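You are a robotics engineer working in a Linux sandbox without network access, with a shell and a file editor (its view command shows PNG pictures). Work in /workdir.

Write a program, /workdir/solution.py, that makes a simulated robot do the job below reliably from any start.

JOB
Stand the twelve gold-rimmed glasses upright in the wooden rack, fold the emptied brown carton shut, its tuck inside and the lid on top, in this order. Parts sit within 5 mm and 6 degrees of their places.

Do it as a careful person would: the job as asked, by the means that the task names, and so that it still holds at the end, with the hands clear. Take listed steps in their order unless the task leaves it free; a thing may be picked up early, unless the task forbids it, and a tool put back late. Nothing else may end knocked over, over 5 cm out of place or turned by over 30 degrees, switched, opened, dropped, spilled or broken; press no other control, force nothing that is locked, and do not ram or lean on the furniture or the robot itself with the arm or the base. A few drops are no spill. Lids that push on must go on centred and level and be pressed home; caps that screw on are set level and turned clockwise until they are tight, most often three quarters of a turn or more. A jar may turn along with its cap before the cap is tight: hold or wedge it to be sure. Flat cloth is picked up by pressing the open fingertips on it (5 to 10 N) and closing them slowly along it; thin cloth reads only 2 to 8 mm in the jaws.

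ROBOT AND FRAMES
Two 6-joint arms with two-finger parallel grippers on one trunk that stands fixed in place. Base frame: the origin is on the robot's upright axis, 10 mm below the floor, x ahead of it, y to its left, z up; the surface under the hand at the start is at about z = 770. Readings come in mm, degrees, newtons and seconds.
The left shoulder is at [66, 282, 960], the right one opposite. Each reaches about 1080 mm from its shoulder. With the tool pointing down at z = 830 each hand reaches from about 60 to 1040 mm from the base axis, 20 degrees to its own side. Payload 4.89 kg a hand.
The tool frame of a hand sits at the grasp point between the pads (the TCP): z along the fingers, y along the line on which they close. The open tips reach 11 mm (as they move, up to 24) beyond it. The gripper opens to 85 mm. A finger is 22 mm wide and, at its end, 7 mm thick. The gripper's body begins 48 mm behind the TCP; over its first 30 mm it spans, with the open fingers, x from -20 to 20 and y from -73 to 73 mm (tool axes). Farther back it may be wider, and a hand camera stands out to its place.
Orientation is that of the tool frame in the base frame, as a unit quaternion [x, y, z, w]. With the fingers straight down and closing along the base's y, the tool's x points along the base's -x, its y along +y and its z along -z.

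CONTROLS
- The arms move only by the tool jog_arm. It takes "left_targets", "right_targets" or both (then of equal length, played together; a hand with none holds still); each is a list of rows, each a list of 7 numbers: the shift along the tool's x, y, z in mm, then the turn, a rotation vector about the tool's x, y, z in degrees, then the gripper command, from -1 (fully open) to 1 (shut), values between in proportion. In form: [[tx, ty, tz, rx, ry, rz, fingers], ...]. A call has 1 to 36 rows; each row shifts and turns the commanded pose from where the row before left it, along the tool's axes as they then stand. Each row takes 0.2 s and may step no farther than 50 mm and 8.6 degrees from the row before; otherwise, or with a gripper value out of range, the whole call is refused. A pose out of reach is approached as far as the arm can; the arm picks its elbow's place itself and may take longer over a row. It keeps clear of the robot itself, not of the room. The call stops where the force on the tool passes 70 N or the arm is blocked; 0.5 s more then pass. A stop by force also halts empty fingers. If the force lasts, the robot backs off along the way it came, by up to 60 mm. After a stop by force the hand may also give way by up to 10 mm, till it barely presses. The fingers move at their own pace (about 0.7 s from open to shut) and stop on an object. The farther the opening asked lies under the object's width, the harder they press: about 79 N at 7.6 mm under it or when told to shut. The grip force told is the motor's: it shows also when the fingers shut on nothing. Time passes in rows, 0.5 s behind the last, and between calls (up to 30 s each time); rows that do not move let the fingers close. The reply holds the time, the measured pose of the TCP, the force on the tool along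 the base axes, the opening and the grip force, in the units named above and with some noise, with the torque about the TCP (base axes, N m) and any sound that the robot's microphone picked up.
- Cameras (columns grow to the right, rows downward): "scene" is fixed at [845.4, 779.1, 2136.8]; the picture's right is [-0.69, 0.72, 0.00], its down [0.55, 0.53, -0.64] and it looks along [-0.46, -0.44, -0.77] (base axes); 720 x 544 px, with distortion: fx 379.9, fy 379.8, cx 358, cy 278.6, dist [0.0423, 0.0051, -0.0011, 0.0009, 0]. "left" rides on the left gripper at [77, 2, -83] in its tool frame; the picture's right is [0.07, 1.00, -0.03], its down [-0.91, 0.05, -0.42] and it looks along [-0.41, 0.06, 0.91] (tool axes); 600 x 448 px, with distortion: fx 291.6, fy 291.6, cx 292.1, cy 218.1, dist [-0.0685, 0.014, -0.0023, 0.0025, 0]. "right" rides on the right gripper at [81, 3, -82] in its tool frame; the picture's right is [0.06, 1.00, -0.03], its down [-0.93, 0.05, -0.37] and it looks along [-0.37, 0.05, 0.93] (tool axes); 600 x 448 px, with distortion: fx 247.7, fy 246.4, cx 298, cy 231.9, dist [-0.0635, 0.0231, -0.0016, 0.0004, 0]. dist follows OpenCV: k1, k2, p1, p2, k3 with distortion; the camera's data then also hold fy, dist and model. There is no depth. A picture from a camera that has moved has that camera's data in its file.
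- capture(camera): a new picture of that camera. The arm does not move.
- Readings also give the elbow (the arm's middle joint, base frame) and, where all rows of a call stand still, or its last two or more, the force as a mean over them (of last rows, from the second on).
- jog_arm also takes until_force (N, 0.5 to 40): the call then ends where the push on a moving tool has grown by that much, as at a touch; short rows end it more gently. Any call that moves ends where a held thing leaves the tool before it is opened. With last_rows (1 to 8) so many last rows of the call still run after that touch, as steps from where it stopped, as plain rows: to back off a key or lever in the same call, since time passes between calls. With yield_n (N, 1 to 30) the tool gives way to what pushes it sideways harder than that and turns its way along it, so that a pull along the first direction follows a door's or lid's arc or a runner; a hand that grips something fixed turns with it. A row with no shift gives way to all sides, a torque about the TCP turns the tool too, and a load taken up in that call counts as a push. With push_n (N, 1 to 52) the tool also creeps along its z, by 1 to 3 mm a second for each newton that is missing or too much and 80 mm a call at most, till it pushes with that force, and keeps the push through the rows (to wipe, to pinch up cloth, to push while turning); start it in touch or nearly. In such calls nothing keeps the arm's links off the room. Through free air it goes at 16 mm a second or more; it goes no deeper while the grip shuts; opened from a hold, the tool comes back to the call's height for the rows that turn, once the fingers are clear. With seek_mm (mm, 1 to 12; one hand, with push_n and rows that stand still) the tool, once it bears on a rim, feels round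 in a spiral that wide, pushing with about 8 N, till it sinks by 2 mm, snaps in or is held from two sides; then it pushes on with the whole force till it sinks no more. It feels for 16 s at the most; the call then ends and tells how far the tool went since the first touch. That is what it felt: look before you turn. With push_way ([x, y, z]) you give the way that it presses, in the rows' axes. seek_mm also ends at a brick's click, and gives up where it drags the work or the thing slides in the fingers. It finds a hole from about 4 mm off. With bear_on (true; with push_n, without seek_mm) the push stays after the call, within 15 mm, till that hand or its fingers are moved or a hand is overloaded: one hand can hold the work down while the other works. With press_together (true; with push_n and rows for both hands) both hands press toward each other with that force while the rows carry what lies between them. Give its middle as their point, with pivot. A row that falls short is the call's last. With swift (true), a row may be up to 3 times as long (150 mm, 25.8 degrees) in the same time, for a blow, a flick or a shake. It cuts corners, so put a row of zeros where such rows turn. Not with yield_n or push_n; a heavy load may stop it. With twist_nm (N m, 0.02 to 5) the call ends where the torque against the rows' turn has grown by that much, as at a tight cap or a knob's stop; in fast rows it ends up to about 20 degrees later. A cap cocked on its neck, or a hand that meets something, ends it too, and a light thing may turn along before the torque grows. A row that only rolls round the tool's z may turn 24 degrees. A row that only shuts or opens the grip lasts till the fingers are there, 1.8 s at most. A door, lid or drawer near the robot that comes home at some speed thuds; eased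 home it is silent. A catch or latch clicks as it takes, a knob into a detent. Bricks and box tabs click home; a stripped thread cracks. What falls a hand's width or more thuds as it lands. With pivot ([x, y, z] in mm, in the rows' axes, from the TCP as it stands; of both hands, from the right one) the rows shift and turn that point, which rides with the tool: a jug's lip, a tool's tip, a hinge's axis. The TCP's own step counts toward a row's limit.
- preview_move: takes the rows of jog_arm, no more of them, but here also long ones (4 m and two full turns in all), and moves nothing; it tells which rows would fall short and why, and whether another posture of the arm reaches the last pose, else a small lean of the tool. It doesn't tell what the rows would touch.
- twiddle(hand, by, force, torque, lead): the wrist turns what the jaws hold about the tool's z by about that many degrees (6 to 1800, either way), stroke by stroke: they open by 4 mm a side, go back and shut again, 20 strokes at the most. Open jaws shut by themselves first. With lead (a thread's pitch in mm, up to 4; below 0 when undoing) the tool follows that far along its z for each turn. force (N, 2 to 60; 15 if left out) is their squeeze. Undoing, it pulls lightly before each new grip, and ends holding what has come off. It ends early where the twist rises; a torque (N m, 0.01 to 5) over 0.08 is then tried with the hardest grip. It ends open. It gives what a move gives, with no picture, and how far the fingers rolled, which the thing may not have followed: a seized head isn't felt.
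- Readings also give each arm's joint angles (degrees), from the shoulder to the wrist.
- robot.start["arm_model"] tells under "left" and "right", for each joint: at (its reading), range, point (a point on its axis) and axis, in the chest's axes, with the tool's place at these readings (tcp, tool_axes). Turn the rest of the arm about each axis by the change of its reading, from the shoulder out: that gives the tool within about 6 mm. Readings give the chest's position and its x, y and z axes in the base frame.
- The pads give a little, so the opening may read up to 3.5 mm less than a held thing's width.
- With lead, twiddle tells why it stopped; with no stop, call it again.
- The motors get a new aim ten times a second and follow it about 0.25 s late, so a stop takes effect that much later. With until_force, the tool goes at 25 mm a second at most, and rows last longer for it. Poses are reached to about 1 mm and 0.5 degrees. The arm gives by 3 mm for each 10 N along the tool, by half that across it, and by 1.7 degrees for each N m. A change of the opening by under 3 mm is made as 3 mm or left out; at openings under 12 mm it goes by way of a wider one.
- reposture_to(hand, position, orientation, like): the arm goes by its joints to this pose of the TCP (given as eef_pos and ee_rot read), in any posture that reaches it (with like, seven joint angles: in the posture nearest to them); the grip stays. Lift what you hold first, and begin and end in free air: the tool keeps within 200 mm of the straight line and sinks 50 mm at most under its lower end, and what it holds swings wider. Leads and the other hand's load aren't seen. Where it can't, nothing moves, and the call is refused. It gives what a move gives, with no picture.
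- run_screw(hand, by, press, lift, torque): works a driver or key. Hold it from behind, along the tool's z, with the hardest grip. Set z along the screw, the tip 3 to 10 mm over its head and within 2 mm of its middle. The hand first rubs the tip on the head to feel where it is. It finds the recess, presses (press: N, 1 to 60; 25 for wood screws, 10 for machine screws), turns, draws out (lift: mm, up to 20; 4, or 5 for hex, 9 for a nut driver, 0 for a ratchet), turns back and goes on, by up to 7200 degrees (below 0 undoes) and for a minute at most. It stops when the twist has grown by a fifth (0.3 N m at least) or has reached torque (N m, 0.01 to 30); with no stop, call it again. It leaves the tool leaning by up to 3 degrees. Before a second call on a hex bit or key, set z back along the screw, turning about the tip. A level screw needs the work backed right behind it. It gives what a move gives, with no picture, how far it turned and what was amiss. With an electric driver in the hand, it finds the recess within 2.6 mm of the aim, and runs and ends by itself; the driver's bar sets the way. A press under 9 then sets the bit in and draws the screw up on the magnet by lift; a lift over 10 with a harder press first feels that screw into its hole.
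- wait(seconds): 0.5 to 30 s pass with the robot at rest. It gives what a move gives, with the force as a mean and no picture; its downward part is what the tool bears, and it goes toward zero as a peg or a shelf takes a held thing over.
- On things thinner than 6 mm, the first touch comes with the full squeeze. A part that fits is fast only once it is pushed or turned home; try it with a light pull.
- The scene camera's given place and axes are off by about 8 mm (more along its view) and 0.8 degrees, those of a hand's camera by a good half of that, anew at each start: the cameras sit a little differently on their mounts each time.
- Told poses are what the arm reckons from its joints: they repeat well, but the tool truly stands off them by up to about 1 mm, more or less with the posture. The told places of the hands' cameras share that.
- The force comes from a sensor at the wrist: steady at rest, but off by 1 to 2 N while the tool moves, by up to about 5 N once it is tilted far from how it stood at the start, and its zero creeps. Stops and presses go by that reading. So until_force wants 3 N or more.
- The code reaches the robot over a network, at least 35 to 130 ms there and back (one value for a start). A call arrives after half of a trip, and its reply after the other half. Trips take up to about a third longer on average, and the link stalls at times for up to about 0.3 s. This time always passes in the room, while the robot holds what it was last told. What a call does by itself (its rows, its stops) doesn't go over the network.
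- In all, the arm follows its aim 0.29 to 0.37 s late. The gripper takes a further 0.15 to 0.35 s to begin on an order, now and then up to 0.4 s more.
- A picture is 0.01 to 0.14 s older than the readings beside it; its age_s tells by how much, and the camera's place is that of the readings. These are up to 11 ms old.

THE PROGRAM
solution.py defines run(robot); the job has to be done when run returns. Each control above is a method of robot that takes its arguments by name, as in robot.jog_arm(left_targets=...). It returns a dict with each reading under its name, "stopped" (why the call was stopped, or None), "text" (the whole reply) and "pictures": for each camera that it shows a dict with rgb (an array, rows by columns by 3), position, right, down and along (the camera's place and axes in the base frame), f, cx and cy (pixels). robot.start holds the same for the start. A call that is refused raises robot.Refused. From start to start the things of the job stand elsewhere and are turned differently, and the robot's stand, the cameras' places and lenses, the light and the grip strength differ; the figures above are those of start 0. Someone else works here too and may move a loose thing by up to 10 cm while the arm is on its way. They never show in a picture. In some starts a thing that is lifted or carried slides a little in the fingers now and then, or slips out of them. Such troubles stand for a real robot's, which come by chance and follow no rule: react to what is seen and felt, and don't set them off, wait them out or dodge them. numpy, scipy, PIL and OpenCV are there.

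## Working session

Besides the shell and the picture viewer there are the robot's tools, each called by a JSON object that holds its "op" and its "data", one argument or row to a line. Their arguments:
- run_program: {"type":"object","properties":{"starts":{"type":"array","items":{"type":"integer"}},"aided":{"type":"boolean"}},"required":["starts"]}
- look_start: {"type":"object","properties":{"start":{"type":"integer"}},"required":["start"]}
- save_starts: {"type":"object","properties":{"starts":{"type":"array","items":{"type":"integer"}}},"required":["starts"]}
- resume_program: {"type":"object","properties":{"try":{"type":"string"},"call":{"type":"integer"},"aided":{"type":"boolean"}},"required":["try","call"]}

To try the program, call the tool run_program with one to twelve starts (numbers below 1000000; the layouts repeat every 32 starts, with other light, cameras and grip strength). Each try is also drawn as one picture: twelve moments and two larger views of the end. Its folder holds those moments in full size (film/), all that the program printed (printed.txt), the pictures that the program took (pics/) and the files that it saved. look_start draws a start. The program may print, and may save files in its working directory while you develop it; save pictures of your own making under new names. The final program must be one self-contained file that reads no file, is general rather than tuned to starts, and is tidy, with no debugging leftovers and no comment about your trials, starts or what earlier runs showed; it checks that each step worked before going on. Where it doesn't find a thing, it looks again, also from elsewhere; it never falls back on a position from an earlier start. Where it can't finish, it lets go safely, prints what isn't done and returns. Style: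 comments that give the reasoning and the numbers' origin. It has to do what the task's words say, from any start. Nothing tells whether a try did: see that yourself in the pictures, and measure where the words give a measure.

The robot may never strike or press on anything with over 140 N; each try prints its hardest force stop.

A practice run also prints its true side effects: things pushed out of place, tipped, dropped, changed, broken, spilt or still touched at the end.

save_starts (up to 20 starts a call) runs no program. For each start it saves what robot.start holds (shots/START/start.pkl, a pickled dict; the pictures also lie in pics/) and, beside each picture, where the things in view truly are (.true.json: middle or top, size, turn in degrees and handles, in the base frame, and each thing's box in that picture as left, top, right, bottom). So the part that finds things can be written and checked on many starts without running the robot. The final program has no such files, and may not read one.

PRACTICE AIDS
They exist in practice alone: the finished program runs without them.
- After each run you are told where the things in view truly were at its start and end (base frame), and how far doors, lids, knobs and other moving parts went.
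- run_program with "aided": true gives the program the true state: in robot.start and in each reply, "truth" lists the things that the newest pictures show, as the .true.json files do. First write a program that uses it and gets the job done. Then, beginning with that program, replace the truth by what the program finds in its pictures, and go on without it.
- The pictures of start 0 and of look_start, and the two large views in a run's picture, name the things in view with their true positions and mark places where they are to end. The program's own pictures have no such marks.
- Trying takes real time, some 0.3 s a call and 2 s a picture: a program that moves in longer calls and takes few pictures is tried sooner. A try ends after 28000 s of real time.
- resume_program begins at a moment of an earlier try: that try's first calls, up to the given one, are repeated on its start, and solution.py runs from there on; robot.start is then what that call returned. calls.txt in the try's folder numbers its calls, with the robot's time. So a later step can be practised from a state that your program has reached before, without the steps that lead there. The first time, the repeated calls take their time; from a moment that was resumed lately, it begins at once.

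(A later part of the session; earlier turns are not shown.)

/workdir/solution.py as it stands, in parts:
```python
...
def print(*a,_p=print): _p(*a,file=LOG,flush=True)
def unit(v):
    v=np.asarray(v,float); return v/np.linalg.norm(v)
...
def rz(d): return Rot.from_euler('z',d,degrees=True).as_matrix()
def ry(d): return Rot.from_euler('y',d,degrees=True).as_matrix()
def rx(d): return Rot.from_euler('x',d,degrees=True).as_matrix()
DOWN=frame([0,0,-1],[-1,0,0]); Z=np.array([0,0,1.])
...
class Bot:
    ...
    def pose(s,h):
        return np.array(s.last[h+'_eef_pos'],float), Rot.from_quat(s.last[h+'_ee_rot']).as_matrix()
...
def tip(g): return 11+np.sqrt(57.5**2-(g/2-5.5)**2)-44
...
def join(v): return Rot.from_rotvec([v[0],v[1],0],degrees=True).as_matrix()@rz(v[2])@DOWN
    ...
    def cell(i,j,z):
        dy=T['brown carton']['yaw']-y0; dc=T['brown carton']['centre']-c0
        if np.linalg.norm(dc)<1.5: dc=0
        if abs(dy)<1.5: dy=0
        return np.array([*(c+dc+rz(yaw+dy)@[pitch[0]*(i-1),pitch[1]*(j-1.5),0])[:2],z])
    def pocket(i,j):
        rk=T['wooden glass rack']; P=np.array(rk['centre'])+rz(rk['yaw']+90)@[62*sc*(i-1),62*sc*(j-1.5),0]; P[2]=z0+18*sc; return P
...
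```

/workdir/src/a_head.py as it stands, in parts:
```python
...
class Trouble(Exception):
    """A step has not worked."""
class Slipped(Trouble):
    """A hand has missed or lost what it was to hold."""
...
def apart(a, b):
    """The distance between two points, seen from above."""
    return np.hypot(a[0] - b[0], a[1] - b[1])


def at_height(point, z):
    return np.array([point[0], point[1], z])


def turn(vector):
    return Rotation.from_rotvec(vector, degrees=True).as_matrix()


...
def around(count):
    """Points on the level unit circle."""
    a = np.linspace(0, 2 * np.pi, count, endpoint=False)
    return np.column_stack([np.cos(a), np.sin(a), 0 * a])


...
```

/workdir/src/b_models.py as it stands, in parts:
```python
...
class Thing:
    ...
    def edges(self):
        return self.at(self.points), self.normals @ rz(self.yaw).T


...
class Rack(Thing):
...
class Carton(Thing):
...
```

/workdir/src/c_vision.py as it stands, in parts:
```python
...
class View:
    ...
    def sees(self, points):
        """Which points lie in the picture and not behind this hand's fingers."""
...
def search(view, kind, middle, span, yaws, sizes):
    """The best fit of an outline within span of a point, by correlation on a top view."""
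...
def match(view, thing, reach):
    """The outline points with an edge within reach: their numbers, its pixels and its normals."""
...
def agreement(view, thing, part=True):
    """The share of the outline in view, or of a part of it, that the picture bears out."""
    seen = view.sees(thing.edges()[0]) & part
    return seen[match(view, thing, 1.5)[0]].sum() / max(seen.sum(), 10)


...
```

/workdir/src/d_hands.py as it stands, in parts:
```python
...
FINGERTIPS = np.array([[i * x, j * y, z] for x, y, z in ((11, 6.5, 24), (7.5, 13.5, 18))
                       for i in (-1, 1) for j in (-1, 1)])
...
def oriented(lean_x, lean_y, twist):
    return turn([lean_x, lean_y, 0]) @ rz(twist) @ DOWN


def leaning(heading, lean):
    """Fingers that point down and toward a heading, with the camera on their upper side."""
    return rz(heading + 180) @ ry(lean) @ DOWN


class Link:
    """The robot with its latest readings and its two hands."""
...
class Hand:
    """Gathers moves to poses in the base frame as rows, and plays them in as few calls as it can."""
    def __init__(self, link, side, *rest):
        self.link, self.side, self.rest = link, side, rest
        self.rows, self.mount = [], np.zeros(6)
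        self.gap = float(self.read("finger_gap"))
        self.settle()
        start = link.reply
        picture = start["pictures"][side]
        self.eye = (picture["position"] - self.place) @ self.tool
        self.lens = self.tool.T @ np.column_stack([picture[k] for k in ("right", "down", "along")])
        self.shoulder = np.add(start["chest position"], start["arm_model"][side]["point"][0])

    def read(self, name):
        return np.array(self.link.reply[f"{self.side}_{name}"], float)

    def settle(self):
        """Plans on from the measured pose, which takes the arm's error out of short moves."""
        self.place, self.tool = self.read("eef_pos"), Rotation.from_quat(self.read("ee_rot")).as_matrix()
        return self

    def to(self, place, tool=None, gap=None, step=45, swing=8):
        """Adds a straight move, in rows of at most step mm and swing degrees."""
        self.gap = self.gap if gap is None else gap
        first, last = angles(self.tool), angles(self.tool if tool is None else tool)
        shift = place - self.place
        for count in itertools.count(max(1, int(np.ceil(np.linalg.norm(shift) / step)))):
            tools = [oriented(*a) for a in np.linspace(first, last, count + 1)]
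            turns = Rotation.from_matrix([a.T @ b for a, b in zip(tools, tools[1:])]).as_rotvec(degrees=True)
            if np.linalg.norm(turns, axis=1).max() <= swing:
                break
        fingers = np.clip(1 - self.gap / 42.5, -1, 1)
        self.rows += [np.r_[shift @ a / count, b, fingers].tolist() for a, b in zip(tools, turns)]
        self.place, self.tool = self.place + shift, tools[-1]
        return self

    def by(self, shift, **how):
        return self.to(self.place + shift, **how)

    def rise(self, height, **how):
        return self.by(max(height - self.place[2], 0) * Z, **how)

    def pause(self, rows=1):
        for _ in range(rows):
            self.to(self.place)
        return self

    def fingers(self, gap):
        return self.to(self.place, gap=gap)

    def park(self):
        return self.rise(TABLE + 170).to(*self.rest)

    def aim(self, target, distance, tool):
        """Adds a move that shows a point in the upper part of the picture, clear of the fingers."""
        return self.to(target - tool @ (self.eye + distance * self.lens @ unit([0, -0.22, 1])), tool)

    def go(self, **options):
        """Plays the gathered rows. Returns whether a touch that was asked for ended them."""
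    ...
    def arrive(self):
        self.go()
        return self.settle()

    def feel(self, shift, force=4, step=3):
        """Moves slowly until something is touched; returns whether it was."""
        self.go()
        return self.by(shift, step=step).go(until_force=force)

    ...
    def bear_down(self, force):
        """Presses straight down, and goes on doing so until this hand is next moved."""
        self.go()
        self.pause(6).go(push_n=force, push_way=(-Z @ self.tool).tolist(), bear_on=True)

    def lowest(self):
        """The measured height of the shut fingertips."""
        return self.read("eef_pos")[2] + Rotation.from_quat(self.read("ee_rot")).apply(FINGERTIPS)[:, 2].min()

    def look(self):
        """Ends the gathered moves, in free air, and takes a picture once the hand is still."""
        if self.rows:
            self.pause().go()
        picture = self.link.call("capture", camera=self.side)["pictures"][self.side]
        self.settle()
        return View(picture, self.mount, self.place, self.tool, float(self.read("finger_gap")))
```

```bash
cd /workdir && python3 - <<'EOF'
s=open('src/d_hands.py').read()
s=s.replace('''        return self.to(target - tool @ (self.eye + distance * self.lens @ unit([0, -0.22, 1])), tool)
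''','''        place = target - tool @ (self.eye + distance * self.lens @ unit([0, -0.22, 1]))
        inward = unit(at_height(self.shoulder - place, 0))
        return self.to(place + max(20 - self.spare(place, tool), 0) * inward, tool)
''')
s=s.replace('''    def to(self, place, tool=None''','''    def spare(self, place, tool=DOWN):
        """How much farther out than a pose the arm reaches, less 15 mm to be safe.

        By the arm model, upper arm and forearm make 817 mm; the wrist adds 100 mm outward and 133 mm
        sideways, and lies 255 mm behind the TCP.
        """
        x, y, z = place - 255 * tool[:, 2] - self.shoulder
        return np.hypot(np.sqrt(817**2 - z**2) + 100, 133) - np.hypot(x, y) - 15

    def to(self, place, tool=None''')
s=s.replace("self.rows, self.mount = [], np.zeros(6)","self.rows, self.mount, self.load = [], np.zeros(6), None")
open('src/d_hands.py','w').write(s)
EOF
cat > src/e_scene.py <<'EOF'
# ------------------------------------------------------------------- keeping track of the things


class Scene:
    """Where rack and carton stand."""

    def __init__(self, link):
        self.left, self.right = link.left, link.right
        self.rack = self.carton = self.size = self.table = None

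    def survey(self):
        """Finds rack and carton, their size and the table's height, and sets the cameras right."""
        for _ in range(3):
            views = self.discover()
            # Twists far apart tell a mount's error from a thing's place; the leans give the height.
            for hand, target, poses in (
                    (self.left, (self.rack.place + self.carton.place) / 2, ((0, -5), (90, 15), (-70, 5), (-150, 30))),
                    (self.right, self.rack.place, ((-90, 15), (0, -10), (70, 5), (150, 30)))):
                views += [hand.aim(target + 35 * Z, 290, rz(twist) @ ry(lean) @ DOWN).look() for twist, lean in poses]
                hand.park().go()
            sightings = []
            for view, thing in itertools.product(views, (self.rack, self.carton)):
                if view.sees(thing.edges()[0]).mean() > 0.5:
                    sizes = thing.size * np.linspace(0.96, 1.04, 5)
                    found = search(view, type(thing), thing.place, 200, [thing.yaw], sizes)
                    if refine(view, found, free_size=True) > 0.5 and apart(found.place, thing.place) < 30:
                        sightings.append((view, thing, match(view, found, 1.5)))
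            mounts = self.left.mount, self.right.mount
            if all(sum(view.mount is mount for view, _, _ in sightings) >= 4 for mount in mounts):
                error = adjust(sightings, self.rack, self.carton, mounts)
                if error < 0.4 and all(agreement(view, thing) > 0.4 for view, thing, _ in sightings):
                    self.size, self.table = self.rack.size, self.rack.place[2]
                    return
            for mount in mounts:  # The views disagree, as when a thing was moved meanwhile.
                mount[:] = 0
        raise Trouble("the views of rack and carton do not agree")

    def discover(self):
        """Looks over the table from 46 cm until both things are found; returns the views."""
        views, found = [], {}
        for hand, spot in ((self.left, (730, 100)), (self.right, (700, -100)), (self.left, (620, 280)),
                           (self.right, (600, -280)), (self.left, (830, 150)), (self.right, (830, 0))):
            other = self.right if hand is self.left else self.left
            other.park().go()
            middle = np.array([*spot, TABLE], float)
            views.append(hand.aim(middle, 460, DOWN).look())
            for kind in {Rack, Carton} - set(found):
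                thing = search(views[-1], kind, middle, 400, np.arange(-50, 51, 2), np.arange(0.88, 1.13, 0.03))
                if refine(views[-1], thing, free_size=True) > 0.55 and views[-1].sees(thing.edges()[0]).mean() > 0.7:
                    found[kind] = thing
            if len(found) == 2 and len(views) >= 2:
                self.rack, self.carton = found[Rack], found[Carton]
                self.right.park().go()
                return views
        raise Trouble("rack and carton were not both found")

    @staticmethod
    def sight(view, thing, swing):
        """A thing as it now shows within 15 cm and swing degrees of where it was, or None."""
        found = search(view, type(thing), thing.place, 300, thing.yaw + np.arange(-swing, swing + 1, 2), [thing.size])
        return found if refine(view, found) > 0.4 and view.sees(found.edges()[0]).mean() > 0.4 else None

    @staticmethod
    def moved(a, b):
        return np.linalg.norm(a.corners() - b.corners(), axis=1).max()

    def locate(self, hand, thing, tool=None):
        """Finds a thing again from well above it, if need be from further places; returns the view."""
        tool = hand.tool if tool is None else tool
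        hand.rise(thing.place[2] + 170)
        for x, y, distance in ((0, 0, 320), (-60, 0, 400), (0, 90, 400), (0, -90, 400), (80, 0, 400)):
            view = hand.aim(thing.place + [x, y, 20], distance, tool).look()
            found = self.sight(view, thing, 44)
            if found:
                thing.place, thing.yaw = found.place, found.yaw
                return view
        raise Trouble(f"the {thing.name} was not found again")

    def approach(self, hand, thing, pose):
        """Goes to a pose that depends on a thing, and follows if that was moved; returns the view from there."""
        for _ in range(4):
            view = hand.to(*pose()).look()
            found = self.sight(view, thing, 10)
            if found and self.moved(found, thing) < 6:
                thing.place, thing.yaw = found.place, found.yaw
                return view
            before = copy.deepcopy(thing)
            self.locate(hand, thing)
            if self.moved(before, thing) < 3:  # It was only hidden from close by.
                return hand.to(*pose()).look()
        raise Trouble(f"the {thing.name} does not stay put")
EOF
cat > src/f_glasses.py <<'EOF'
# --------------------------------------------------------------------------------- the glasses


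class Load:
    """What a hand holds: a point and an axis of it in the tool's axes, and the opening that frees it.

    For a glass these are the rim's middle and the way from foot to rim.
    """

    def __init__(self, hand, point, axis, free):
        self.point, self.axis, self.free = (point - hand.place) @ hand.tool, axis @ hand.tool, free


class Glasses:
    """Moves glasses between carton, rack and table."""

    def __init__(self, scene):
        self.scene, self.left, self.right = scene, scene.left, scene.right
        self.rack, self.carton, self.size = scene.rack, scene.carton, scene.size
        self.height = GLASS_HEIGHT * self.size
        self.upright, self.upturned, self.racked = [], [], set()

    def seated(self, seat):
        """Where the rim of a glass is that stands in a pocket."""
        return self.rack.at(pocket(seat) + (GLASS_HEIGHT - POCKET_DEPTH) * Z)

    def sort(self):
        """Tells upright glasses from upturned ones: only theirs is a rim level with the dividers."""
        views = [self.scene.locate(self.left, self.carton, rz(self.carton.yaw + twist) @ ry(8) @ DOWN)
                 for twist in (30, -30)]
        for seat in sorted(SEATS, key=lambda seat: -seat[0]):
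            plain = np.mean([find_rim(view, self.carton.at(cell(seat)), self.size, 3)[2] for view in views])
            (self.upright if plain > 0.45 else self.upturned).append(seat)
        self.upturned.sort()

    def shares(self):
        """The free pockets for the left hand (those nearest to it) and for the right, farthest first."""
        def farthest(hand, seats):
            return sorted(seats, key=lambda seat: hand.spare(self.seated(seat)))

        free = farthest(self.left, set(SEATS) - self.racked)
        split = len(free) - len(self.upright)
        return free[split:], farthest(self.right, free[:split])

    def release(self, hand):
        hand.grip(hand.load.free)
        hand.load = None

    def take_from_inside(self, hand, rim):
        """Lifts a standing glass clear of its neighbours by spreading the fingers 30 mm inside it."""
        hand.to(rim + 29 * Z).arrive().to(rim + 28 * Z)
        if hand.feel(-34 * Z, step=5):
            raise Slipped("the fingers did not get into a glass")
        spread = GLASS_RIM * self.size - 28  # The fingers' backs meet the wall 4 mm short of this.
        if hand.grip(spread) > spread - 1:
            raise Slipped("the fingers found no glass")
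        hand.load = Load(hand, rim, Z, 0)
        hand.by((self.height + 22) * Z, step=12)

    def check_hold(self, hand, view):
        """Takes from a view how a glass sits in the fingers, where that is plainly not as thought."""
        load = hand.load
        rim, axis, plain = find_rim(view, hand.place + hand.tool @ load.point, self.size, 10,
                                    hand.tool @ load.axis, held=True)
        seen = Load(hand, rim, axis, load.free)
        off = seen.point - load.point
        if plain > 0.35 and max(np.linalg.norm(off), np.linalg.norm(off - self.height * (seen.axis - load.axis))) > 5:
            hand.load = seen

    def stand_in_rack(self, hand, seat, tool):
        """Lowers the held glass into a pocket; tool is an orientation in which it hangs upright."""
        view = self.scene.approach(hand, self.rack, lambda: (
            self.seated(seat) + (self.height + 16) * Z - tool @ hand.load.point, tool))
        self.check_hold(hand, view)
        tool = turn(np.degrees(np.cross(tool @ hand.load.axis, Z))) @ tool
        home = self.seated(seat) - tool @ hand.load.point
        hand.to(at_height(home, hand.place[2]), tool).to(home + 17 * Z, step=20).arrive()
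        # A foot has 3 mm of play in its pocket, so tries 4 mm apart can't pass it by.
        for shift in np.vstack([np.zeros(3), 4 * around(6), 8 * around(12)]):
            hand.to(at_height(hand.place, home[2] + 16)).to(home + 16 * Z + shift, tool)
            if not hand.feel(-26 * Z):
                raise Slipped("no glass met the pocket's floor")
            if hand.place[2] < home[2] + 4.5:
                break
        else:
            raise Trouble("a glass did not go into its pocket")
        self.release(hand)
        view = hand.by(45 * Z, step=15).by(40 * Z).look()
        if not self.stands(view, seat):
            raise Trouble("a glass does not stand in its pocket")
        self.racked.add(seat)

    def stands(self, view, seat):
        rim, _, plain = find_rim(view, self.seated(seat), self.size, 8)
        return plain > 0.4 and apart(rim, self.seated(seat)) < 7

    def rack_upright(self, seat):
        hand, tool = self.left, rz(self.carton.yaw) @ DOWN
        hand.rise(self.scene.table + 140 * self.size)
        view = self.scene.approach(hand, self.carton, lambda: (self.carton.at(cell(seat)) + 70 * Z, tool, 3))
        rim, _, plain = find_rim(view, self.carton.at(cell(seat)), self.size, 12)
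        if plain < 0.3:
            raise Slipped("a glass is not in its cell")
        self.take_from_inside(hand, rim)
        self.stand_in_rack(hand, self.shares()[0][0], tool)
        self.upright.remove(seat)

    def make_room(self, seat):
        """Shifts an upturned glass to where the fingers fit round it; returns its top there, in the carton's axes.

        In its cell only the corners are free, and only for the fingertips' own corners. That weak
        hold takes it to the middle of a double cell, or else out onto the open front wall.
        """
        hand, carton, width = self.left, self.carton, GLASS_FOOT * self.size

        def over(local, height):
            tool = leaning(carton.yaw - 44, 45)
            return carton.at(local) + height * Z - tool @ [-11, 0, tip(width)], tool

        start = cell(seat)
        hand.rise(self.scene.table + 140 * self.size).to(*over(start, 60), width + 4)
        self.scene.approach(hand, carton, lambda: over(start, 35))
        depth = 11 * self.size + 4
        hand.to(*over(start, 3)).by(-8 * Z, step=4).fingers(width + 0.3).to(*over(start, -depth), step=3.1)
        # A small wiggle lets the fingers slide off the dividers' edges.
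        for shift in (X, -2 * X, X + Y, -2 * Y, Y):
            hand.by(1.5 * rz(carton.yaw - 44) @ shift)
        if abs(hand.grip(width - 6) / self.size - 38.2) > 1.2:  # The pads give by 0.8 mm.
            raise Slipped("the fingertips missed an upturned glass")
        hand.load = Load(hand.settle(), carton.at(start) - self.height * Z, -Z, width + 5)
        if seat[0] < 2 and (1 - seat[0], seat[1]) not in self.upturned + self.upright:
            end, lift = cell((0.5, seat[1])), 3
        else:
            end, lift = np.array([-120, -CELL_WIDTH / 2, CARTON_TOP]), self.height + 11
        hand.by(lift * Z, step=12).pause().by(carton.at(end) - carton.at(start), step=12).pause()
        hand.by((1 - lift) * Z, step=12)
        self.release(hand)
        hand.by(15 * Z)
        return end

    def take_by_foot(self, top):
        """Lifts a free upturned glass with the left hand, by the upper 22 mm."""
        hand, heading, width = self.left, self.carton.yaw - 85, GLASS_FOOT * self.size
        tool = leaning(heading, 30)
        place = top - tool @ [-11, 0, tip(width)] - 5 * rz(heading) @ X
        hand.to(place + 10 * Z, tool, width + 14).to(place - 22 * Z, step=10)
        if hand.grip(width - 5) < width - 3:
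            raise Slipped("the fingers missed an upturned glass")
        hand.load = Load(hand.settle(), top - self.height * Z, -Z, width + 14)
        hand.by((self.height + 20) * Z, step=15)

    def hand_over(self):
        """Passes a glass, lying nearly level, from the left hand at its foot to the right at its rim.

        Both hands lean 65 degrees, so their wrists stay well above the table. The right one meets the
        glass 20 degrees off its axis.
        """
        left, right = self.left, self.right
        meeting = np.array([440, -12, self.scene.table + 128])
        for lean, above in ((-30, 0), (-65, 0)):
            tool = leaning(90, lean)
            left.to(meeting + above * Z - tool @ left.load.point, tool)
        left.arrive()
        rim, axis = left.place + left.tool @ left.load.point, left.tool @ left.load.axis
        tool = leaning(90, 65)
        view = right.to(rim - 60 * tool[:, 2], tool, 60).look()
        seen, seen_axis, plain = find_rim(view, rim, self.size, 14, axis, held=True)
        if plain > 0.35 and np.linalg.norm(seen - rim) > 5:
            rim, axis = seen, seen_axis
        elif plain > 0.35:
            rim = (rim + seen) / 2
        width = GLASS_RIM * self.size
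        right.to(rim - 45 * tool[:, 2], tool).to(rim - 5 * tool[:, 2], step=15)
        if right.grip(width - 8) < width - 6:
            raise Slipped("the right hand missed the glass")
        right.load = Load(right.settle(), rim, axis, width + 8)
        right.load.point[1] = right.load.axis[1] = 0  # The jaws centre it.
        self.release(left)
        left.by(-50 * left.tool[:, 2]).to(*left.rest).go()
        right.to(meeting + [0, -20, 50], rz(-90) @ ry(-20) @ DOWN)

    def rack_upturned(self, seat):
        self.take_by_foot(self.carton.at(self.make_room(seat)))
        self.hand_over()
        # Turned 45 degrees to the rack, the fingers open between the neighbouring glasses.
        self.stand_in_rack(self.right, self.shares()[1][0], rz(self.rack.yaw + 45) @ ry(-20) @ DOWN)
        self.upturned.remove(seat)
        self.right.park().go()
EOF
cat > src/g_carton.py <<'EOF'
# ---------------------------------------------------------------------------------- the carton

FRONT_CREASE, BACK_CREASE = np.array([-CARTON_HALF[0], 0, 2]), np.array([CARTON_HALF[0], 0, 2])
LID_HOLD = 75  # The v at which the left hand holds the lid: far left, to leave room for the rack.


def ray(angle):
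    """A direction square to the creases, in the carton's axes: 0 is toward the robot, 90 up."""
    return ry(angle) @ -X


class Folder:
    """Pulls and folds the carton."""

    def __init__(self, scene):
        self.scene, self.left, self.right = scene, scene.left, scene.right
        self.carton, self.size = scene.carton, scene.size

    def touching(self, tool, local, outward):
        """The pose in which the shut fingertips touch a point of a face; tool is in the carton's axes."""
        corners = FINGERTIPS @ tool.T
        corner = corners[np.argmin(corners @ outward)]
        corner[1] = tip(0) * tool[1, 2]
        yaw = rz(self.carton.yaw)
        return self.carton.at(local) - yaw @ corner, yaw @ tool

    def pinching(self, angle):
        """The pose that holds the tuck's left tab square to wall and flap, these raised by an angle."""
        crease = self.carton.at(FRONT_CREASE + (FRONT_WALL + FLAP) * ray(angle) + 1.5 * CELL_WIDTH * Y)
        tool = rz(self.carton.yaw) @ ry(angle) @ rz(-90) @ DOWN
        return crease - (tip(0) + 7) * tool[:, 2], tool

    def pull(self, shift):
        """Pinches the tuck, which also bends it square, and pulls the carton by shift(); keeps hold."""
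        hand, carton = self.left, self.carton
        hand.rise(self.scene.table + 170)
        self.scene.approach(hand, carton, lambda: (carton.at([-130, 50, 190]), self.pinching(0)[1], 40))
        place, tool = self.pinching(0)
        hand.to(place + 30 * Z, tool).arrive().to(place + 25 * Z, tool).to(place, step=12)
        hand.grip(0)
        carton.place = carton.place + shift()
        hand.to(*self.pinching(3), step=10).pause(2).go()

    def raise_front(self):
        """Lifts the front by the pinched tuck until the right hand can prop it from outside."""
        left, right = self.left, self.right
        for angle in np.linspace(4, 72, 18):
            left.to(*self.pinching(angle))
        left.go()
        place, tool = self.propping(55, ray(-35))
        right.to(at_height(place - [90, 30, 0], self.scene.table + 200), tool, 0).to(place - 50 * X).arrive()
        right.to(*self.propping(70, ray(-20)), step=8).go()
        left.fingers(14).by(-60 * left.tool[:, 2]).by(80 * Z).go()

    def propping(self, angle, outward):
        return self.touching(oriented(30, -30, 0), FRONT_CREASE + 79 * ray(angle) - 45 * Y, outward)

    def fold_flap(self):
        left, right, carton = self.left, self.right, self.carton
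        across = rz(-90) @ DOWN
        view = left.to(carton.at([-20, CELL_WIDTH, 200]), rz(carton.yaw) @ across, 0).look()
        found = self.scene.sight(view, carton, 10)
        if not found or self.scene.moved(found, carton) > 30:
            raise Trouble("the carton was lost from sight while folding")
        carton.place, carton.yaw = found.place, found.yaw
        left.to(*self.touching(across, [53, CELL_WIDTH, CARTON_TOP + 30], Z)).by(-27 * self.size * Z, step=15)
        left.bear_down(8)
        for angle in np.linspace(70, 110, 14):
            right.to(*self.propping(angle, -X), step=6)
        for local in ([-50, -45, 76], [-50, -45, 70], [-67, -45, 69.5]):
            right.to(*self.touching(oriented(30, -30, 0), local, Z), step=4)
        right.bear_down(15)
        if abs(right.lowest() - carton.at(FLAP_TOP * Z)[2]) > 3:
            raise Trouble("the flap does not lie flat")

    def fold_lid(self):
        left, carton = self.left, self.carton

        def behind(wall, lid):
            local = BACK_CREASE + BACK_WALL * ray(90 + wall) + 97 * ray(wall + lid) + LID_HOLD * Y
            return self.touching(rx(-25) @ rz(-90) @ DOWN, local, ray(wall + lid + 90))

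        clear = carton.at(200 * Z)[2] + 30
        place, tool = behind(49, 75)
        left.rise(clear).arrive().to(at_height(place, clear), tool).to(place, step=25)
        for lid in np.linspace(75, 0, 14):
            left.to(*behind(49, lid))
        for wall in np.linspace(49, 2, 16):
            left.to(*behind(wall, 0))
        left.bear_down(15)
        if abs(left.lowest() - carton.at(LID_TOP * Z)[2]) > 3:
            raise Trouble("the lid does not lie flat")
        self.right.by(30 * Z, step=10).by([-60, -60, 40]).go()
EOF
cat > src/h_job.py <<'EOF'
# ------------------------------------------------------------------------------------- the job

MIDDLE = [(1, 1), (1, 2)]  # The wall between these pockets is the rack's only handle.


class Job:
    def __init__(self, link):
        self.left, self.right = link.left, link.right
        self.scene = Scene(link)
        self.glasses = self.folder = None

    def find(self):
        self.scene.survey()
        self.glasses, self.folder = Glasses(self.scene), Folder(self.scene)
        self.glasses.sort()

    def nearer(self, enough):
        """The shortest shift toward the robot, along the carton's side, that is enough."""
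        for distance in range(0, 330, 10):
            shift = distance * rz(self.scene.carton.yaw) @ -X
            if enough(shift):
                break
        return shift

    def beside_rack(self):
        """The shift sideways that leaves 20 mm between the carton's track and the rack."""
        carton = self.scene.carton
        room = -(carton.local(self.scene.rack.corners())[:, 1].max() + CARTON_HALF[1]) * carton.size
        return np.clip(20 - room, -40, 40) * rz(carton.yaw) @ Y

    def bring_in_reach(self):
        scene, glasses = self.scene, self.glasses
        above = (glasses.height + 16) * Z

        def rack_shift():
            return self.nearer(lambda shift: all(
                hand.spare(glasses.seated(seat) + above + shift) > 0
                for hand, seats in zip((self.left, self.right), glasses.shares()) for seat in seats))

        def carton_shift():
            return self.nearer(lambda shift: all(
                self.left.spare(scene.carton.at(cell(seat)) + above + shift) > 0 for seat in glasses.upright))

        if carton_shift().any():
            self.folder.pull(lambda: carton_shift() + self.beside_rack())
            self.left.to(*self.folder.pinching(0)).fingers(30).by(60 * Z)
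            scene.locate(self.left, scene.carton, DOWN)
        if rack_shift().any() and not glasses.racked & set(MIDDLE):
            self.left.park().go()
            self.take_rack()
            shift = rack_shift()
            self.right.by(4 * Z, step=2).by(shift, step=10).feel(-10 * Z)
            glasses.release(self.right)
            scene.rack.place = scene.rack.place + shift
            scene.locate(self.right, scene.rack)
            self.right.park().go()

    def unpack(self):
        glasses = self.glasses
        self.bring_in_reach()
        while glasses.upright or glasses.upturned:
            if glasses.upright:
                glasses.rack_upright(glasses.upright[0])
            else:
                glasses.rack_upturned(glasses.upturned[0])

    def take_rack(self):
        hand, rack = self.right, self.scene.rack
        hand.rise(rack.place[2] + 150)
        self.scene.approach(hand, rack, lambda: (rack.at(140 * Z), rz(rack.yaw) @ DOWN, 44 * rack.size))
        hand.to(rack.at(RACK_TOP * Z) + (tip(44) + 70) * Z, rz(rack.yaw) @ DOWN)
        hand.feel(-65 * Z, step=10) or hand.feel(-22 * Z, step=2)
        if abs(hand.place[2] - tip(44) - rack.at((RACK_TOP - POCKET_DEPTH) * Z)[2]) > 4:
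            raise Trouble("the fingers did not get into the rack's pockets")
        if abs(hand.by(2 * Z).grip(0) - 23.6 * rack.size) > 4:
            raise Trouble("the fingers missed the rack")
        hand.load = Load(hand.settle(), rack.place, Z, 44 * rack.size)

    def rack_on_lid(self):
        """Where the rack is to stand: 10 mm beside the left hand's fingers, which are 20 mm wide."""
        carton = self.scene.carton
        return carton.at([0, LID_HOLD - RACK_HALF[0] - 20 / carton.size, LID_TOP])

    def fold(self):
        scene, carton = self.scene, self.scene.carton
        back = self.back

        def enough(shift):
            shift = shift + self.beside_rack()
            top = self.rack_on_lid() + shift + rz(carton.yaw) @ [31, 0, 150] * carton.size
            return (carton.place[0] + shift[0] < back and self.right.spare(top) > 0
                    and self.left.spare(carton.at([190, LID_HOLD, 230]) + shift) > 0)

        self.folder.pull(lambda: self.nearer(enough) + self.beside_rack())
        self.folder.raise_front()
        self.folder.fold_flap()
        self.folder.fold_lid()

    def weigh_down(self):
        scene, glasses, hand = self.scene, self.glasses, self.right
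        rack, carton = scene.rack, scene.carton
        goal = Rack(self.rack_on_lid(), carton.yaw + 90, scene.size)
        scene.locate(hand, rack, rz(rack.yaw) @ DOWN)
        x = rack.corners()[:, 0].min() - 45
        y = min(rack.place[1] - 30, goal.corners()[:, 1].min() - 70)
        spots = [np.array([x, y - 70 * k, scene.table + glasses.height]) for k in range(2)]
        for seat, spot in zip(MIDDLE, spots):
            view = scene.approach(hand, rack, lambda: (glasses.seated(seat) + 75 * Z, rz(rack.yaw) @ DOWN, 3))
            rim, _, plain = find_rim(view, glasses.seated(seat), scene.size, 5)
            glasses.take_from_inside(hand, rim)
            glasses.racked.remove(seat)
            hand.to(at_height(spot, hand.place[2]), step=25).to(spot + 2 * Z, step=20).feel(-16 * Z)
            glasses.release(hand)
            hand.by(85 * Z, step=20)
        self.take_rack()
        grip = hand.place[2] - rack.place[2]
        hand.by(12 * Z, step=3).rise(goal.place[2] + grip + 22, step=8)
        hand.by(80 * rz(carton.yaw) @ -X, step=10)
        hand.to(hand.place, rz(goal.yaw) @ DOWN, swing=4)
        beside = carton.local(hand.place) * [1, 0, 1] + carton.local(goal.place) * Y
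        hand.to(carton.at(beside), step=10).to(at_height(goal.place, hand.place[2]), step=10).arrive()
        hand.to(goal.place + (grip + 10) * Z, step=4)
        if not hand.feel(-20 * Z, force=12, step=2) or abs(hand.place[2] - grip - goal.place[2]) > 4:
            raise Trouble("the rack did not come to rest on the lid")
        glasses.release(hand)
        rack.place, rack.yaw = goal.place, goal.yaw
        tool = hand.tool
        clear = rack.place[2] + 2 * glasses.height + 25
        for seat, spot in zip(MIDDLE, spots):
            hand.rise(clear, step=15).to(at_height(spot, clear), tool, 3)
            view = hand.to(spot + 70 * Z).look()
            rim, _, plain = find_rim(view, spot, scene.size, 5)
            glasses.take_from_inside(hand, rim if plain > 0.4 else spot)
            hand.rise(clear, step=20)
            glasses.stand_in_rack(hand, seat, tool)
        self.left.by(rz(carton.yaw) @ [0, 10, 20], step=4).by(rz(carton.yaw) @ [0, 70, 40]).park().go()
        view = scene.locate(hand, rack)
        print([glasses.stands(view, seat) for seat in SEATS])
        hand.to(*hand.rest).go()


def run(robot):
    job = Job(Link(robot))
    try:
        job.find()
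        job.back = job.scene.rack.place[0] - 40
        job.unpack()
        job.fold()
        job.weigh_down()
        print("Done.")
    except Trouble as trouble:
        print("Not done:", trouble)
EOF
cat > src/z_debug.py <<'EOF'
# ---- development only
import pickle, sys, traceback, time as _time
np.set_printoptions(precision=1, suppress=True, linewidth=250)
_LOG = open('log.txt', 'w')
def log(*a): print(*a, file=_LOG, flush=True)
_N = {'call': 0, 'pic': 0, 'truth': {}, 'job': None}
def _where():
    return '<'.join(f'{f.name}' for f in traceback.extract_stack()[::-1] if f.name[0] not in '_<' and f.filename == _where.__code__.co_filename and f.name not in ('run', 'go'))[:60]
_call0 = Link.call
def _call(self, control, **kw):
    r = _call0(self, control, **kw); _N['call'] += 1
    h = kw.get('camera') or ('left' if 'left_targets' in kw else 'right')
    if control == 'capture':
        _N['pic'] += 1; hand = getattr(self, h, None); sc = _N['job'].scene
        pic = dict(r['pictures'][h]); pic['rgb'] = cv2.imencode('.png', pic['rgb'])[1]
        pickle.dump({'pic': pic, 'truth': r.get('truth', []), 'last': {k: v for k, v in r.items() if k not in ('pictures', 'truth')}, 'mount': hand and hand.mount.copy(),
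                     'things': [t and (t.place.copy(), t.yaw, t.size) for t in (sc.rack, sc.carton)]}, open(f"cap{_N['pic']:03d}_{h}.pkl", 'wb'))
        log(f"c{_N['call']} CAP {_N['pic']} {h} {_where()}", ' '.join(f"{t['name'].split()[-2][0]}{t['name'].split()[-1]}={t['now']}" for t in r.get('truth', []) if 'now' in t and 'brown' in t['name']))
    elif control == 'jog_arm':
        hand = getattr(self, h)
        log(f"c{_N['call']}  {h[0]} t{r['t']:.0f} {_where()}", hand.read('eef_pos'), 'e', hand.read('eef_pos') - hand.place, 'F', hand.read('force'), 'gap', r[h + '_finger_gap'], (r['stopped'] or '')[:90], r.pop('heard', ''), 'REACH' if 'out of reach' in r['text'] else '')
    return r
Link.call = _call
def _show(x):
    if isinstance(x, Thing): return f'{x.name}{x.place} {x.yaw:.1f} {x.size:.3f}'
    if isinstance(x, Hand): return x.side
    if isinstance(x, (float, np.floating)): return f'{x:.2f}'
    if isinstance(x, (tuple, list)) and len(x) < 13: return '(' + ' '.join(map(_show, x)) + ')'
    return str(x) if isinstance(x, (np.ndarray, int, bool, np.bool_, type(None))) and np.size(x) < 13 else '.'
def _spy(f, name, out):
    def _w(*a, **k):
        r = f(*a, **k); log('    ' + name, out(r, *a, **k)); return r
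    return _w
refine = _spy(refine, 'fit', lambda r, v, t, **k: f'{_show(t)} q{r:.2f} seen{v.sees(t.edges()[0]).mean():.2f}')
adjust = _spy(adjust, 'adjust', lambda r, s, a, b, m: f'{r:.2f} n{len(s)} {_show(a)} {_show(b)} {m} {[round(agreement(v, t), 2) for v, t, _ in s]}'.replace('np.float64', ''))
find_rim = _spy(find_rim, 'rim', lambda r, v, c, s, sp, axis=Z, **k: f'{_where()[:24]} at {c} off {r[0] - c} tilt {np.degrees(r[1] - axis)} q{r[2]:.2f}')
Hand.lowest = _spy(Hand.lowest, 'lowest', lambda r, h: f"{(r - _N['job'].scene.table) / _N['job'].scene.size:.1f}")
_init0 = Job.__init__
def _init(self, link): _N['job'] = self; _init0(self, link)
Job.__init__ = _init
def _plain(o): return {k: v for k, v in vars(o).items() if not isinstance(v, (Hand, Link, Scene, Thing, Glasses, Folder, Load))}
def _state():
    j = _N['job']; s = j.scene
    return {n: _plain(o) for n, o in dict(job=j, scene=s, left=j.left, right=j.right, rack=s.rack, carton=s.carton, glasses=j.glasses, folder=j.folder).items()}
def _mark(cls, name):
    f = getattr(cls, name)
    def _w(self, *a, **k):
        log(f"== {name} {_show(a)} after call {_N['call']}")
        pickle.dump(_state(), open(f"state{_N['call']:04d}.pkl", 'wb'))
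        try: return f(self, *a, **k)
        except Trouble as t: log('!! TROUBLE', name, repr(t)); raise
    setattr(cls, name, _w)
for _c, _ns in ((Job, 'unpack fold weigh_down take_rack'), (Glasses, 'rack_upright rack_upturned'), (Folder, 'raise_front fold_flap fold_lid')):
    for _n in _ns.split(): _mark(_c, _n)
def _restore(robot, state, call):
    start = dict(robot.start); start['pictures'] = {h: robot.capture(camera=h)['pictures'][h] for h in ('left', 'right')}
    start['arm_model'] = {'left': {'point': [[60, 420, 0]]}, 'right': {'point': [[60, -420, 0]]}}; start.setdefault('chest position', [0, 0, 960])
    class _R:
        def __getattr__(s, n): return start if n == 'start' else getattr(robot, n)
    j = Job(Link(_R())); s = j.scene; s.rack = Rack(Z, 0, 1); s.carton = Carton(Z, 0, 1); _N['call'] = call + 2
    for n, o in dict(job=j, scene=s, left=j.left, right=j.right, rack=s.rack, carton=s.carton).items(): vars(o).update(state[n])
    j.glasses, j.folder = Glasses(s), Folder(s); vars(j.glasses).update(state['glasses']); vars(j.folder).update(state['folder'])
    j.left.rows = []; j.right.rows = []; j.left.settle(); j.right.settle()
    return j
EOF
cat > build.py <<'EOF'
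# usage: build.py [final | dev | resume RUN CALL 'python statements using job']
import sys,glob,pickle
mode=sys.argv[1] if len(sys.argv)>1 else 'dev'
parts=sorted(glob.glob('/workdir/src/[a-y]_*.py'))+([] if mode=='final' else ['/workdir/src/z_debug.py'])
s='\n\n'.join(open(p).read() for p in parts)
if mode=='resume':
    run,call,code=sys.argv[2],int(sys.argv[3]),sys.argv[4]
    st=open(f'/workdir/runs/{run}/state{call:04d}.pkl','rb').read()
    body='\n'.join('        '+l for l in code.split('\n'))
    s+=f'\ndef run(robot):\n    job=_restore(robot,pickle.loads({st!r}),{call})\n    try:\n{body}\n    except Trouble as t: print("Trouble",t)\n'
if mode=='dev' and len(sys.argv)>2: s+='\n'+open(sys.argv[2]).read()
compile(s,'solution.py','exec'); open('/workdir/solution.py','w').write(s)
EOF
python3 build.py dev && python3 -m pyflakes solution.py 2>/dev/null | head; wc -l solution.py; df -h /workdir | tail -1
```

```text
1117 solution.py
/dev/vda        252G  3.2G   78G   4% /
```

{"op": "run_program", "data": {
  "starts": [32,49,62],
  "aided": true
}}

```text
start 32: the program ran to its end; ended at 300 s after 152 calls; force stops 0; side effects: none; picture: runs/060_start32/film.png
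truly, at the start (base frame, mm): wooden glass rack middle [694.0, -105.0, 778.0], turned -74.0 degrees; gold-rimmed shot glass middle [853.0, 236.0, 803.0], turned -93.0 degrees; gold-rimmed shot glass middle [850.0, 185.0, 803.0], turned -93.0 degrees; gold-rimmed shot glass middle [848.0, 134.0, 803.0], turned -93.0 degrees; gold-rimmed shot glass middle [845.0, 83.0, 803.0], turned -93.0 degrees; gold-rimmed shot glass middle [800.0, 239.0, 803.0], turned -93.0 degrees; gold-rimmed shot glass middle [798.0, 188.0, 803.0], turned -93.0 degrees; gold-rimmed shot glass middle [795.0, 137.0, 803.0], turned -93.0 degrees; gold-rimmed shot glass middle [792.0, 85.0, 803.0], turned -93.0 degrees; gold-rimmed shot glass middle [747.0, 242.0, 803.0], turned -93.0 degrees; gold-rimmed shot glass middle [745.0, 191.0, 803.0], turned -93.0 degrees; gold-rimmed shot glass middle [742.0, 139.0, 803.0], turned -93.0 degrees; gold-rimmed shot glass middle [739.0, 88.0, 803.0], turned -93.0 degrees; brown carton middle [796.0, 162.0, 802.0], turned -93.0 degrees; kitchen scale tare button middle [664.0, 374.0, 789.0], slid to -0.0 (shut 0.0, open 2.0); kitchen scale middle [687.0, 474.0, 778.0], turned -46.0 degrees
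truly, at the end (base frame, mm): wooden glass rack middle [694.0, -105.0, 778.0], turned -74.0 degrees; gold-rimmed shot glass middle [684.0, -76.0, 809.0], turned -93.0 degrees; gold-rimmed shot glass middle [851.0, 187.0, 803.0], turned -93.0 degrees; gold-rimmed shot glass middle [643.0, -151.0, 809.0], turned -93.0 degrees; gold-rimmed shot glass middle [845.0, 84.0, 803.0], turned -93.0 degrees; gold-rimmed shot glass middle [800.0, 241.0, 803.0], turned -93.0 degrees; gold-rimmed shot glass middle [628.0, -94.0, 809.0], turned -92.0 degrees; gold-rimmed shot glass middle [795.0, 138.0, 803.0], turned -93.0 degrees; gold-rimmed shot glass middle [728.0, -1.0, 809.0], turned -91.0 degrees; gold-rimmed shot glass middle [610.0, -34.0, 809.0], turned -93.0 degrees; gold-rimmed shot glass middle [745.0, 192.0, 803.0], turned -93.0 degrees; gold-rimmed shot glass middle [670.0, -17.0, 809.0], turned -93.0 degrees; gold-rimmed shot glass middle [743.0, -59.0, 809.0], turned 67.0 degrees; brown carton middle [796.0, 164.0, 802.0], turned -93.0 degrees; measuring jug middle [938.0, -111.0, 842.0], turned -96.0 degrees; brown carton slotted tuck middle [604.0, 174.0, 781.0], turned to 40.1 degrees (shut 0.0, open 80.0)
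truly, parts that move: kitchen scale tare button slides from 0 (shut) to 2 (open) mm: -0 at the start, -0 to -0 on the way, -0 at the end; brown carton lid turns from 0 (shut) to 100 (open) degrees: 60 at the start, 60 to 60.1 on the way, 60.1 at the end; brown carton slotted tuck turns from 0 (shut) to 80 (open) degrees: 40 at the start, 40 to 40.1 on the way, 40.1 at the end; brown carton front wall turns from 0 (shut) to 90 (open) degrees: 90 at the start, 90 to 90 on the way, 90 at the end; brown carton back wall turns from 0 (shut) to 90 (open) degrees: 40.1 at the start, 40.1 to 41.2 on the way, 41.2 at the end; brown carton top flap turns from 0 (shut) to 100 (open) degrees: 87.4 at the start, 87.4 to 88 on the way, 88 at the end
Not done: a glass does not stand in its pocket

start 49: the program ran to its end; ended at 692 s after 306 calls; force stops 0; side effects: dozen carton flap is still touched; picture: runs/060_start49/film.png
truly, at the start (base frame, mm): wooden glass rack middle [782.0, -139.0, 770.0], turned -96.0 degrees; gold-rimmed shot glass middle [888.0, 232.0, 796.0], turned -81.0 degrees; gold-rimmed shot glass middle [897.0, 179.0, 796.0], turned -81.0 degrees; gold-rimmed shot glass middle [905.0, 126.0, 796.0], turned -81.0 degrees; gold-rimmed shot glass middle [913.0, 73.0, 796.0], turned -81.0 degrees; gold-rimmed shot glass middle [834.0, 224.0, 796.0], turned -81.0 degrees; gold-rimmed shot glass middle [842.0, 171.0, 796.0], turned -81.0 degrees; gold-rimmed shot glass middle [850.0, 118.0, 796.0], turned -81.0 degrees; gold-rimmed shot glass middle [859.0, 65.0, 796.0], turned -81.0 degrees; gold-rimmed shot glass middle [780.0, 215.0, 796.0], turned -81.0 degrees; gold-rimmed shot glass middle [788.0, 162.0, 796.0],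 turned -81.0 degrees; gold-rimmed shot glass middle [796.0, 109.0, 796.0], turned -81.0 degrees; gold-rimmed shot glass middle [804.0, 56.0, 796.0], turned -81.0 degrees; brown carton middle [846.0, 144.0, 794.0], turned -81.0 degrees; kitchen scale tare button middle [697.0, 421.0, 780.0], slid to -0.0 (shut 0.0, open 2.0); brown carton slotted tuck middle [648.0, 114.0, 773.0], turned to 40.0 degrees (shut 0.0, open 80.0)
truly, at the end (base frame, mm): wooden glass rack middle [723.0, -149.0, 770.0], turned -96.0 degrees; gold-rimmed shot glass middle [726.0, -116.0, 803.0], turned -82.0 degrees; gold-rimmed shot glass middle [651.0, -238.0, 802.0], turned 45.0 degrees; gold-rimmed shot glass middle [797.0, -59.0, 803.0], turned -83.0 degrees; gold-rimmed shot glass middle [714.0, -246.0, 802.0], turned 44.0 degrees; gold-rimmed shot glass middle [719.0, -182.0, 802.0], turned 46.0 degrees; gold-rimmed shot glass middle [735.0, -52.0, 802.0], turned -81.0 degrees; gold-rimmed shot glass middle [776.0, -252.0, 802.0], turned 47.0 degrees; gold-rimmed shot glass middle [654.0, -175.0, 802.0], turned -82.0 degrees; gold-rimmed shot glass middle [667.0, -46.0, 802.0], turned -82.0 degrees; gold-rimmed shot glass middle [782.0, -188.0, 802.0], turned 45.0 degrees; gold-rimmed shot glass middle [661.0, -110.0, 803.0], turned -83.0 degrees; gold-rimmed shot glass middle [789.0, -125.0, 802.0], turned 45.0 degrees; brown carton middle [702.0, 135.0, 795.0], turned -81.0 degrees; brown carton top flap middle [591.0, 117.0, 854.0], turned to 87.4 degrees (shut 0.0, open 100.0); brown carton slotted tuck middle [593.0, 118.0, 884.0], turned to -2.7 degrees (shut 0.0, open 80.0)
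truly, parts that move: kitchen scale tare button slides from 0 (shut) to 2 (open) mm: -0 at the start, -0 to -0 on the way, -0 at the end; brown carton slotted tuck turns from 0 (shut) to 80 (open) degrees: 40 at the start, -3.8 to 40 on the way, -2.7 at the end; brown carton front wall turns from 0 (shut) to 90 (open) degrees: 90 at the start, 89.9 to 90 on the way, 90 at the end; brown carton lid turns from 0 (shut) to 100 (open) degrees: 60 at the start, 60 to 60.6 on the way, 60.6 at the end; brown carton top flap turns from 0 (shut) to 100 (open) degrees: 87.1 at the start, 85.4 to 91.1 on the way, 87.4 at the end; brown carton back wall turns from 0 (shut) to 90 (open) degrees: 40.2 at the start, 40.2 to 42.7 on the way, 42.7 at the end
Not done: a pose was out of reach

start 62: the program ran to its end; ended at 302 s after 145 calls; force stops 0; side effects: none; picture: runs/060_start62/film.png
truly, at the start (base frame, mm): wooden glass rack middle [838.0, -19.0, 761.0], turned -75.0 degrees; gold-rimmed shot glass middle [914.0, 323.0, 784.0], turned -101.0 degrees; gold-rimmed shot glass middle [905.0, 275.0, 784.0], turned -101.0 degrees; gold-rimmed shot glass middle [896.0, 227.0, 784.0], turned -101.0 degrees; gold-rimmed shot glass middle [887.0, 180.0, 784.0], turned -101.0 degrees; gold-rimmed shot glass middle [865.0, 332.0, 784.0], turned -101.0 degrees; gold-rimmed shot glass middle [856.0, 284.0, 784.0], turned -101.0 degrees; gold-rimmed shot glass middle [847.0, 237.0, 784.0], turned -101.0 degrees; gold-rimmed shot glass middle [838.0, 189.0, 784.0], turned -101.0 degrees; gold-rimmed shot glass middle [816.0, 342.0, 784.0], turned -101.0 degrees; gold-rimmed shot glass middle [807.0, 294.0, 784.0], turned -101.0 degrees; gold-rimmed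 shot glass middle [798.0, 246.0, 784.0], turned -101.0 degrees; gold-rimmed shot glass middle [789.0, 198.0, 784.0], turned -101.0 degrees; brown carton middle [851.0, 261.0, 783.0], turned -101.0 degrees; kitchen scale tare button middle [651.0, 475.0, 772.0], slid to -0.0 (shut 0.0, open 2.0); brown carton slotted tuck middle [672.0, 294.0, 764.0], turned to 40.0 degrees (shut 0.0, open 80.0)
truly, at the end (base frame, mm): wooden glass rack middle [769.0, -6.0, 761.0], turned -75.0 degrees; gold-rimmed shot glass middle [719.0, -50.0, 790.0], turned -101.0 degrees; gold-rimmed shot glass middle [906.0, 275.0, 784.0], turned -101.0 degrees; gold-rimmed shot glass middle [803.0, 94.0, 790.0], turned -101.0 degrees; gold-rimmed shot glass middle [888.0, 180.0, 784.0], turned -101.0 degrees; gold-rimmed shot glass middle [865.0, 332.0, 784.0], turned -101.0 degrees; gold-rimmed shot glass middle [746.0, 79.0, 790.0], turned -101.0 degrees; gold-rimmed shot glass middle [847.0, 237.0, 784.0], turned -101.0 degrees; gold-rimmed shot glass middle [762.0, 22.0, 790.0], turned -100.0 degrees; gold-rimmed shot glass middle [689.0, 64.0, 790.0], turned -101.0 degrees; gold-rimmed shot glass middle [807.0, 294.0, 784.0], turned -101.0 degrees; gold-rimmed shot glass middle [704.0, 8.0, 790.0], turned -101.0 degrees; gold-rimmed shot glass middle [819.0, 37.0, 790.0], turned 64.0 degrees; brown carton middle [852.0, 261.0, 784.0], turned -101.0 degrees; measuring jug middle [1027.0, -38.0, 825.0], turned -93.0 degrees; brown carton lid middle [980.0, 237.0, 861.0], turned to 60.2 degrees (shut 0.0, open 100.0)
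truly, parts that move: kitchen scale tare button slides from 0 (shut) to 2 (open) mm: -0 at the start, -0 to -0 on the way, -0 at the end; brown carton slotted tuck turns from 0 (shut) to 80 (open) degrees: 40 at the start, 40 to 40.1 on the way, 40.1 at the end; brown carton lid turns from 0 (shut) to 100 (open) degrees: 60 at the start, 60 to 60.2 on the way, 60.2 at the end; brown carton top flap turns from 0 (shut) to 100 (open) degrees: 87 at the start, 87 to 87.9 on the way, 87.9 at the end; brown carton back wall turns from 0 (shut) to 90 (open) degrees: 40.1 at the start, 40.1 to 41 on the way, 41 at the end; brown carton front wall turns from 0 (shut) to 90 (open) degrees: 90 at the start, 90 to 90 on the way, 90 at the end
Not done: a glass does not stand in its pocket
```

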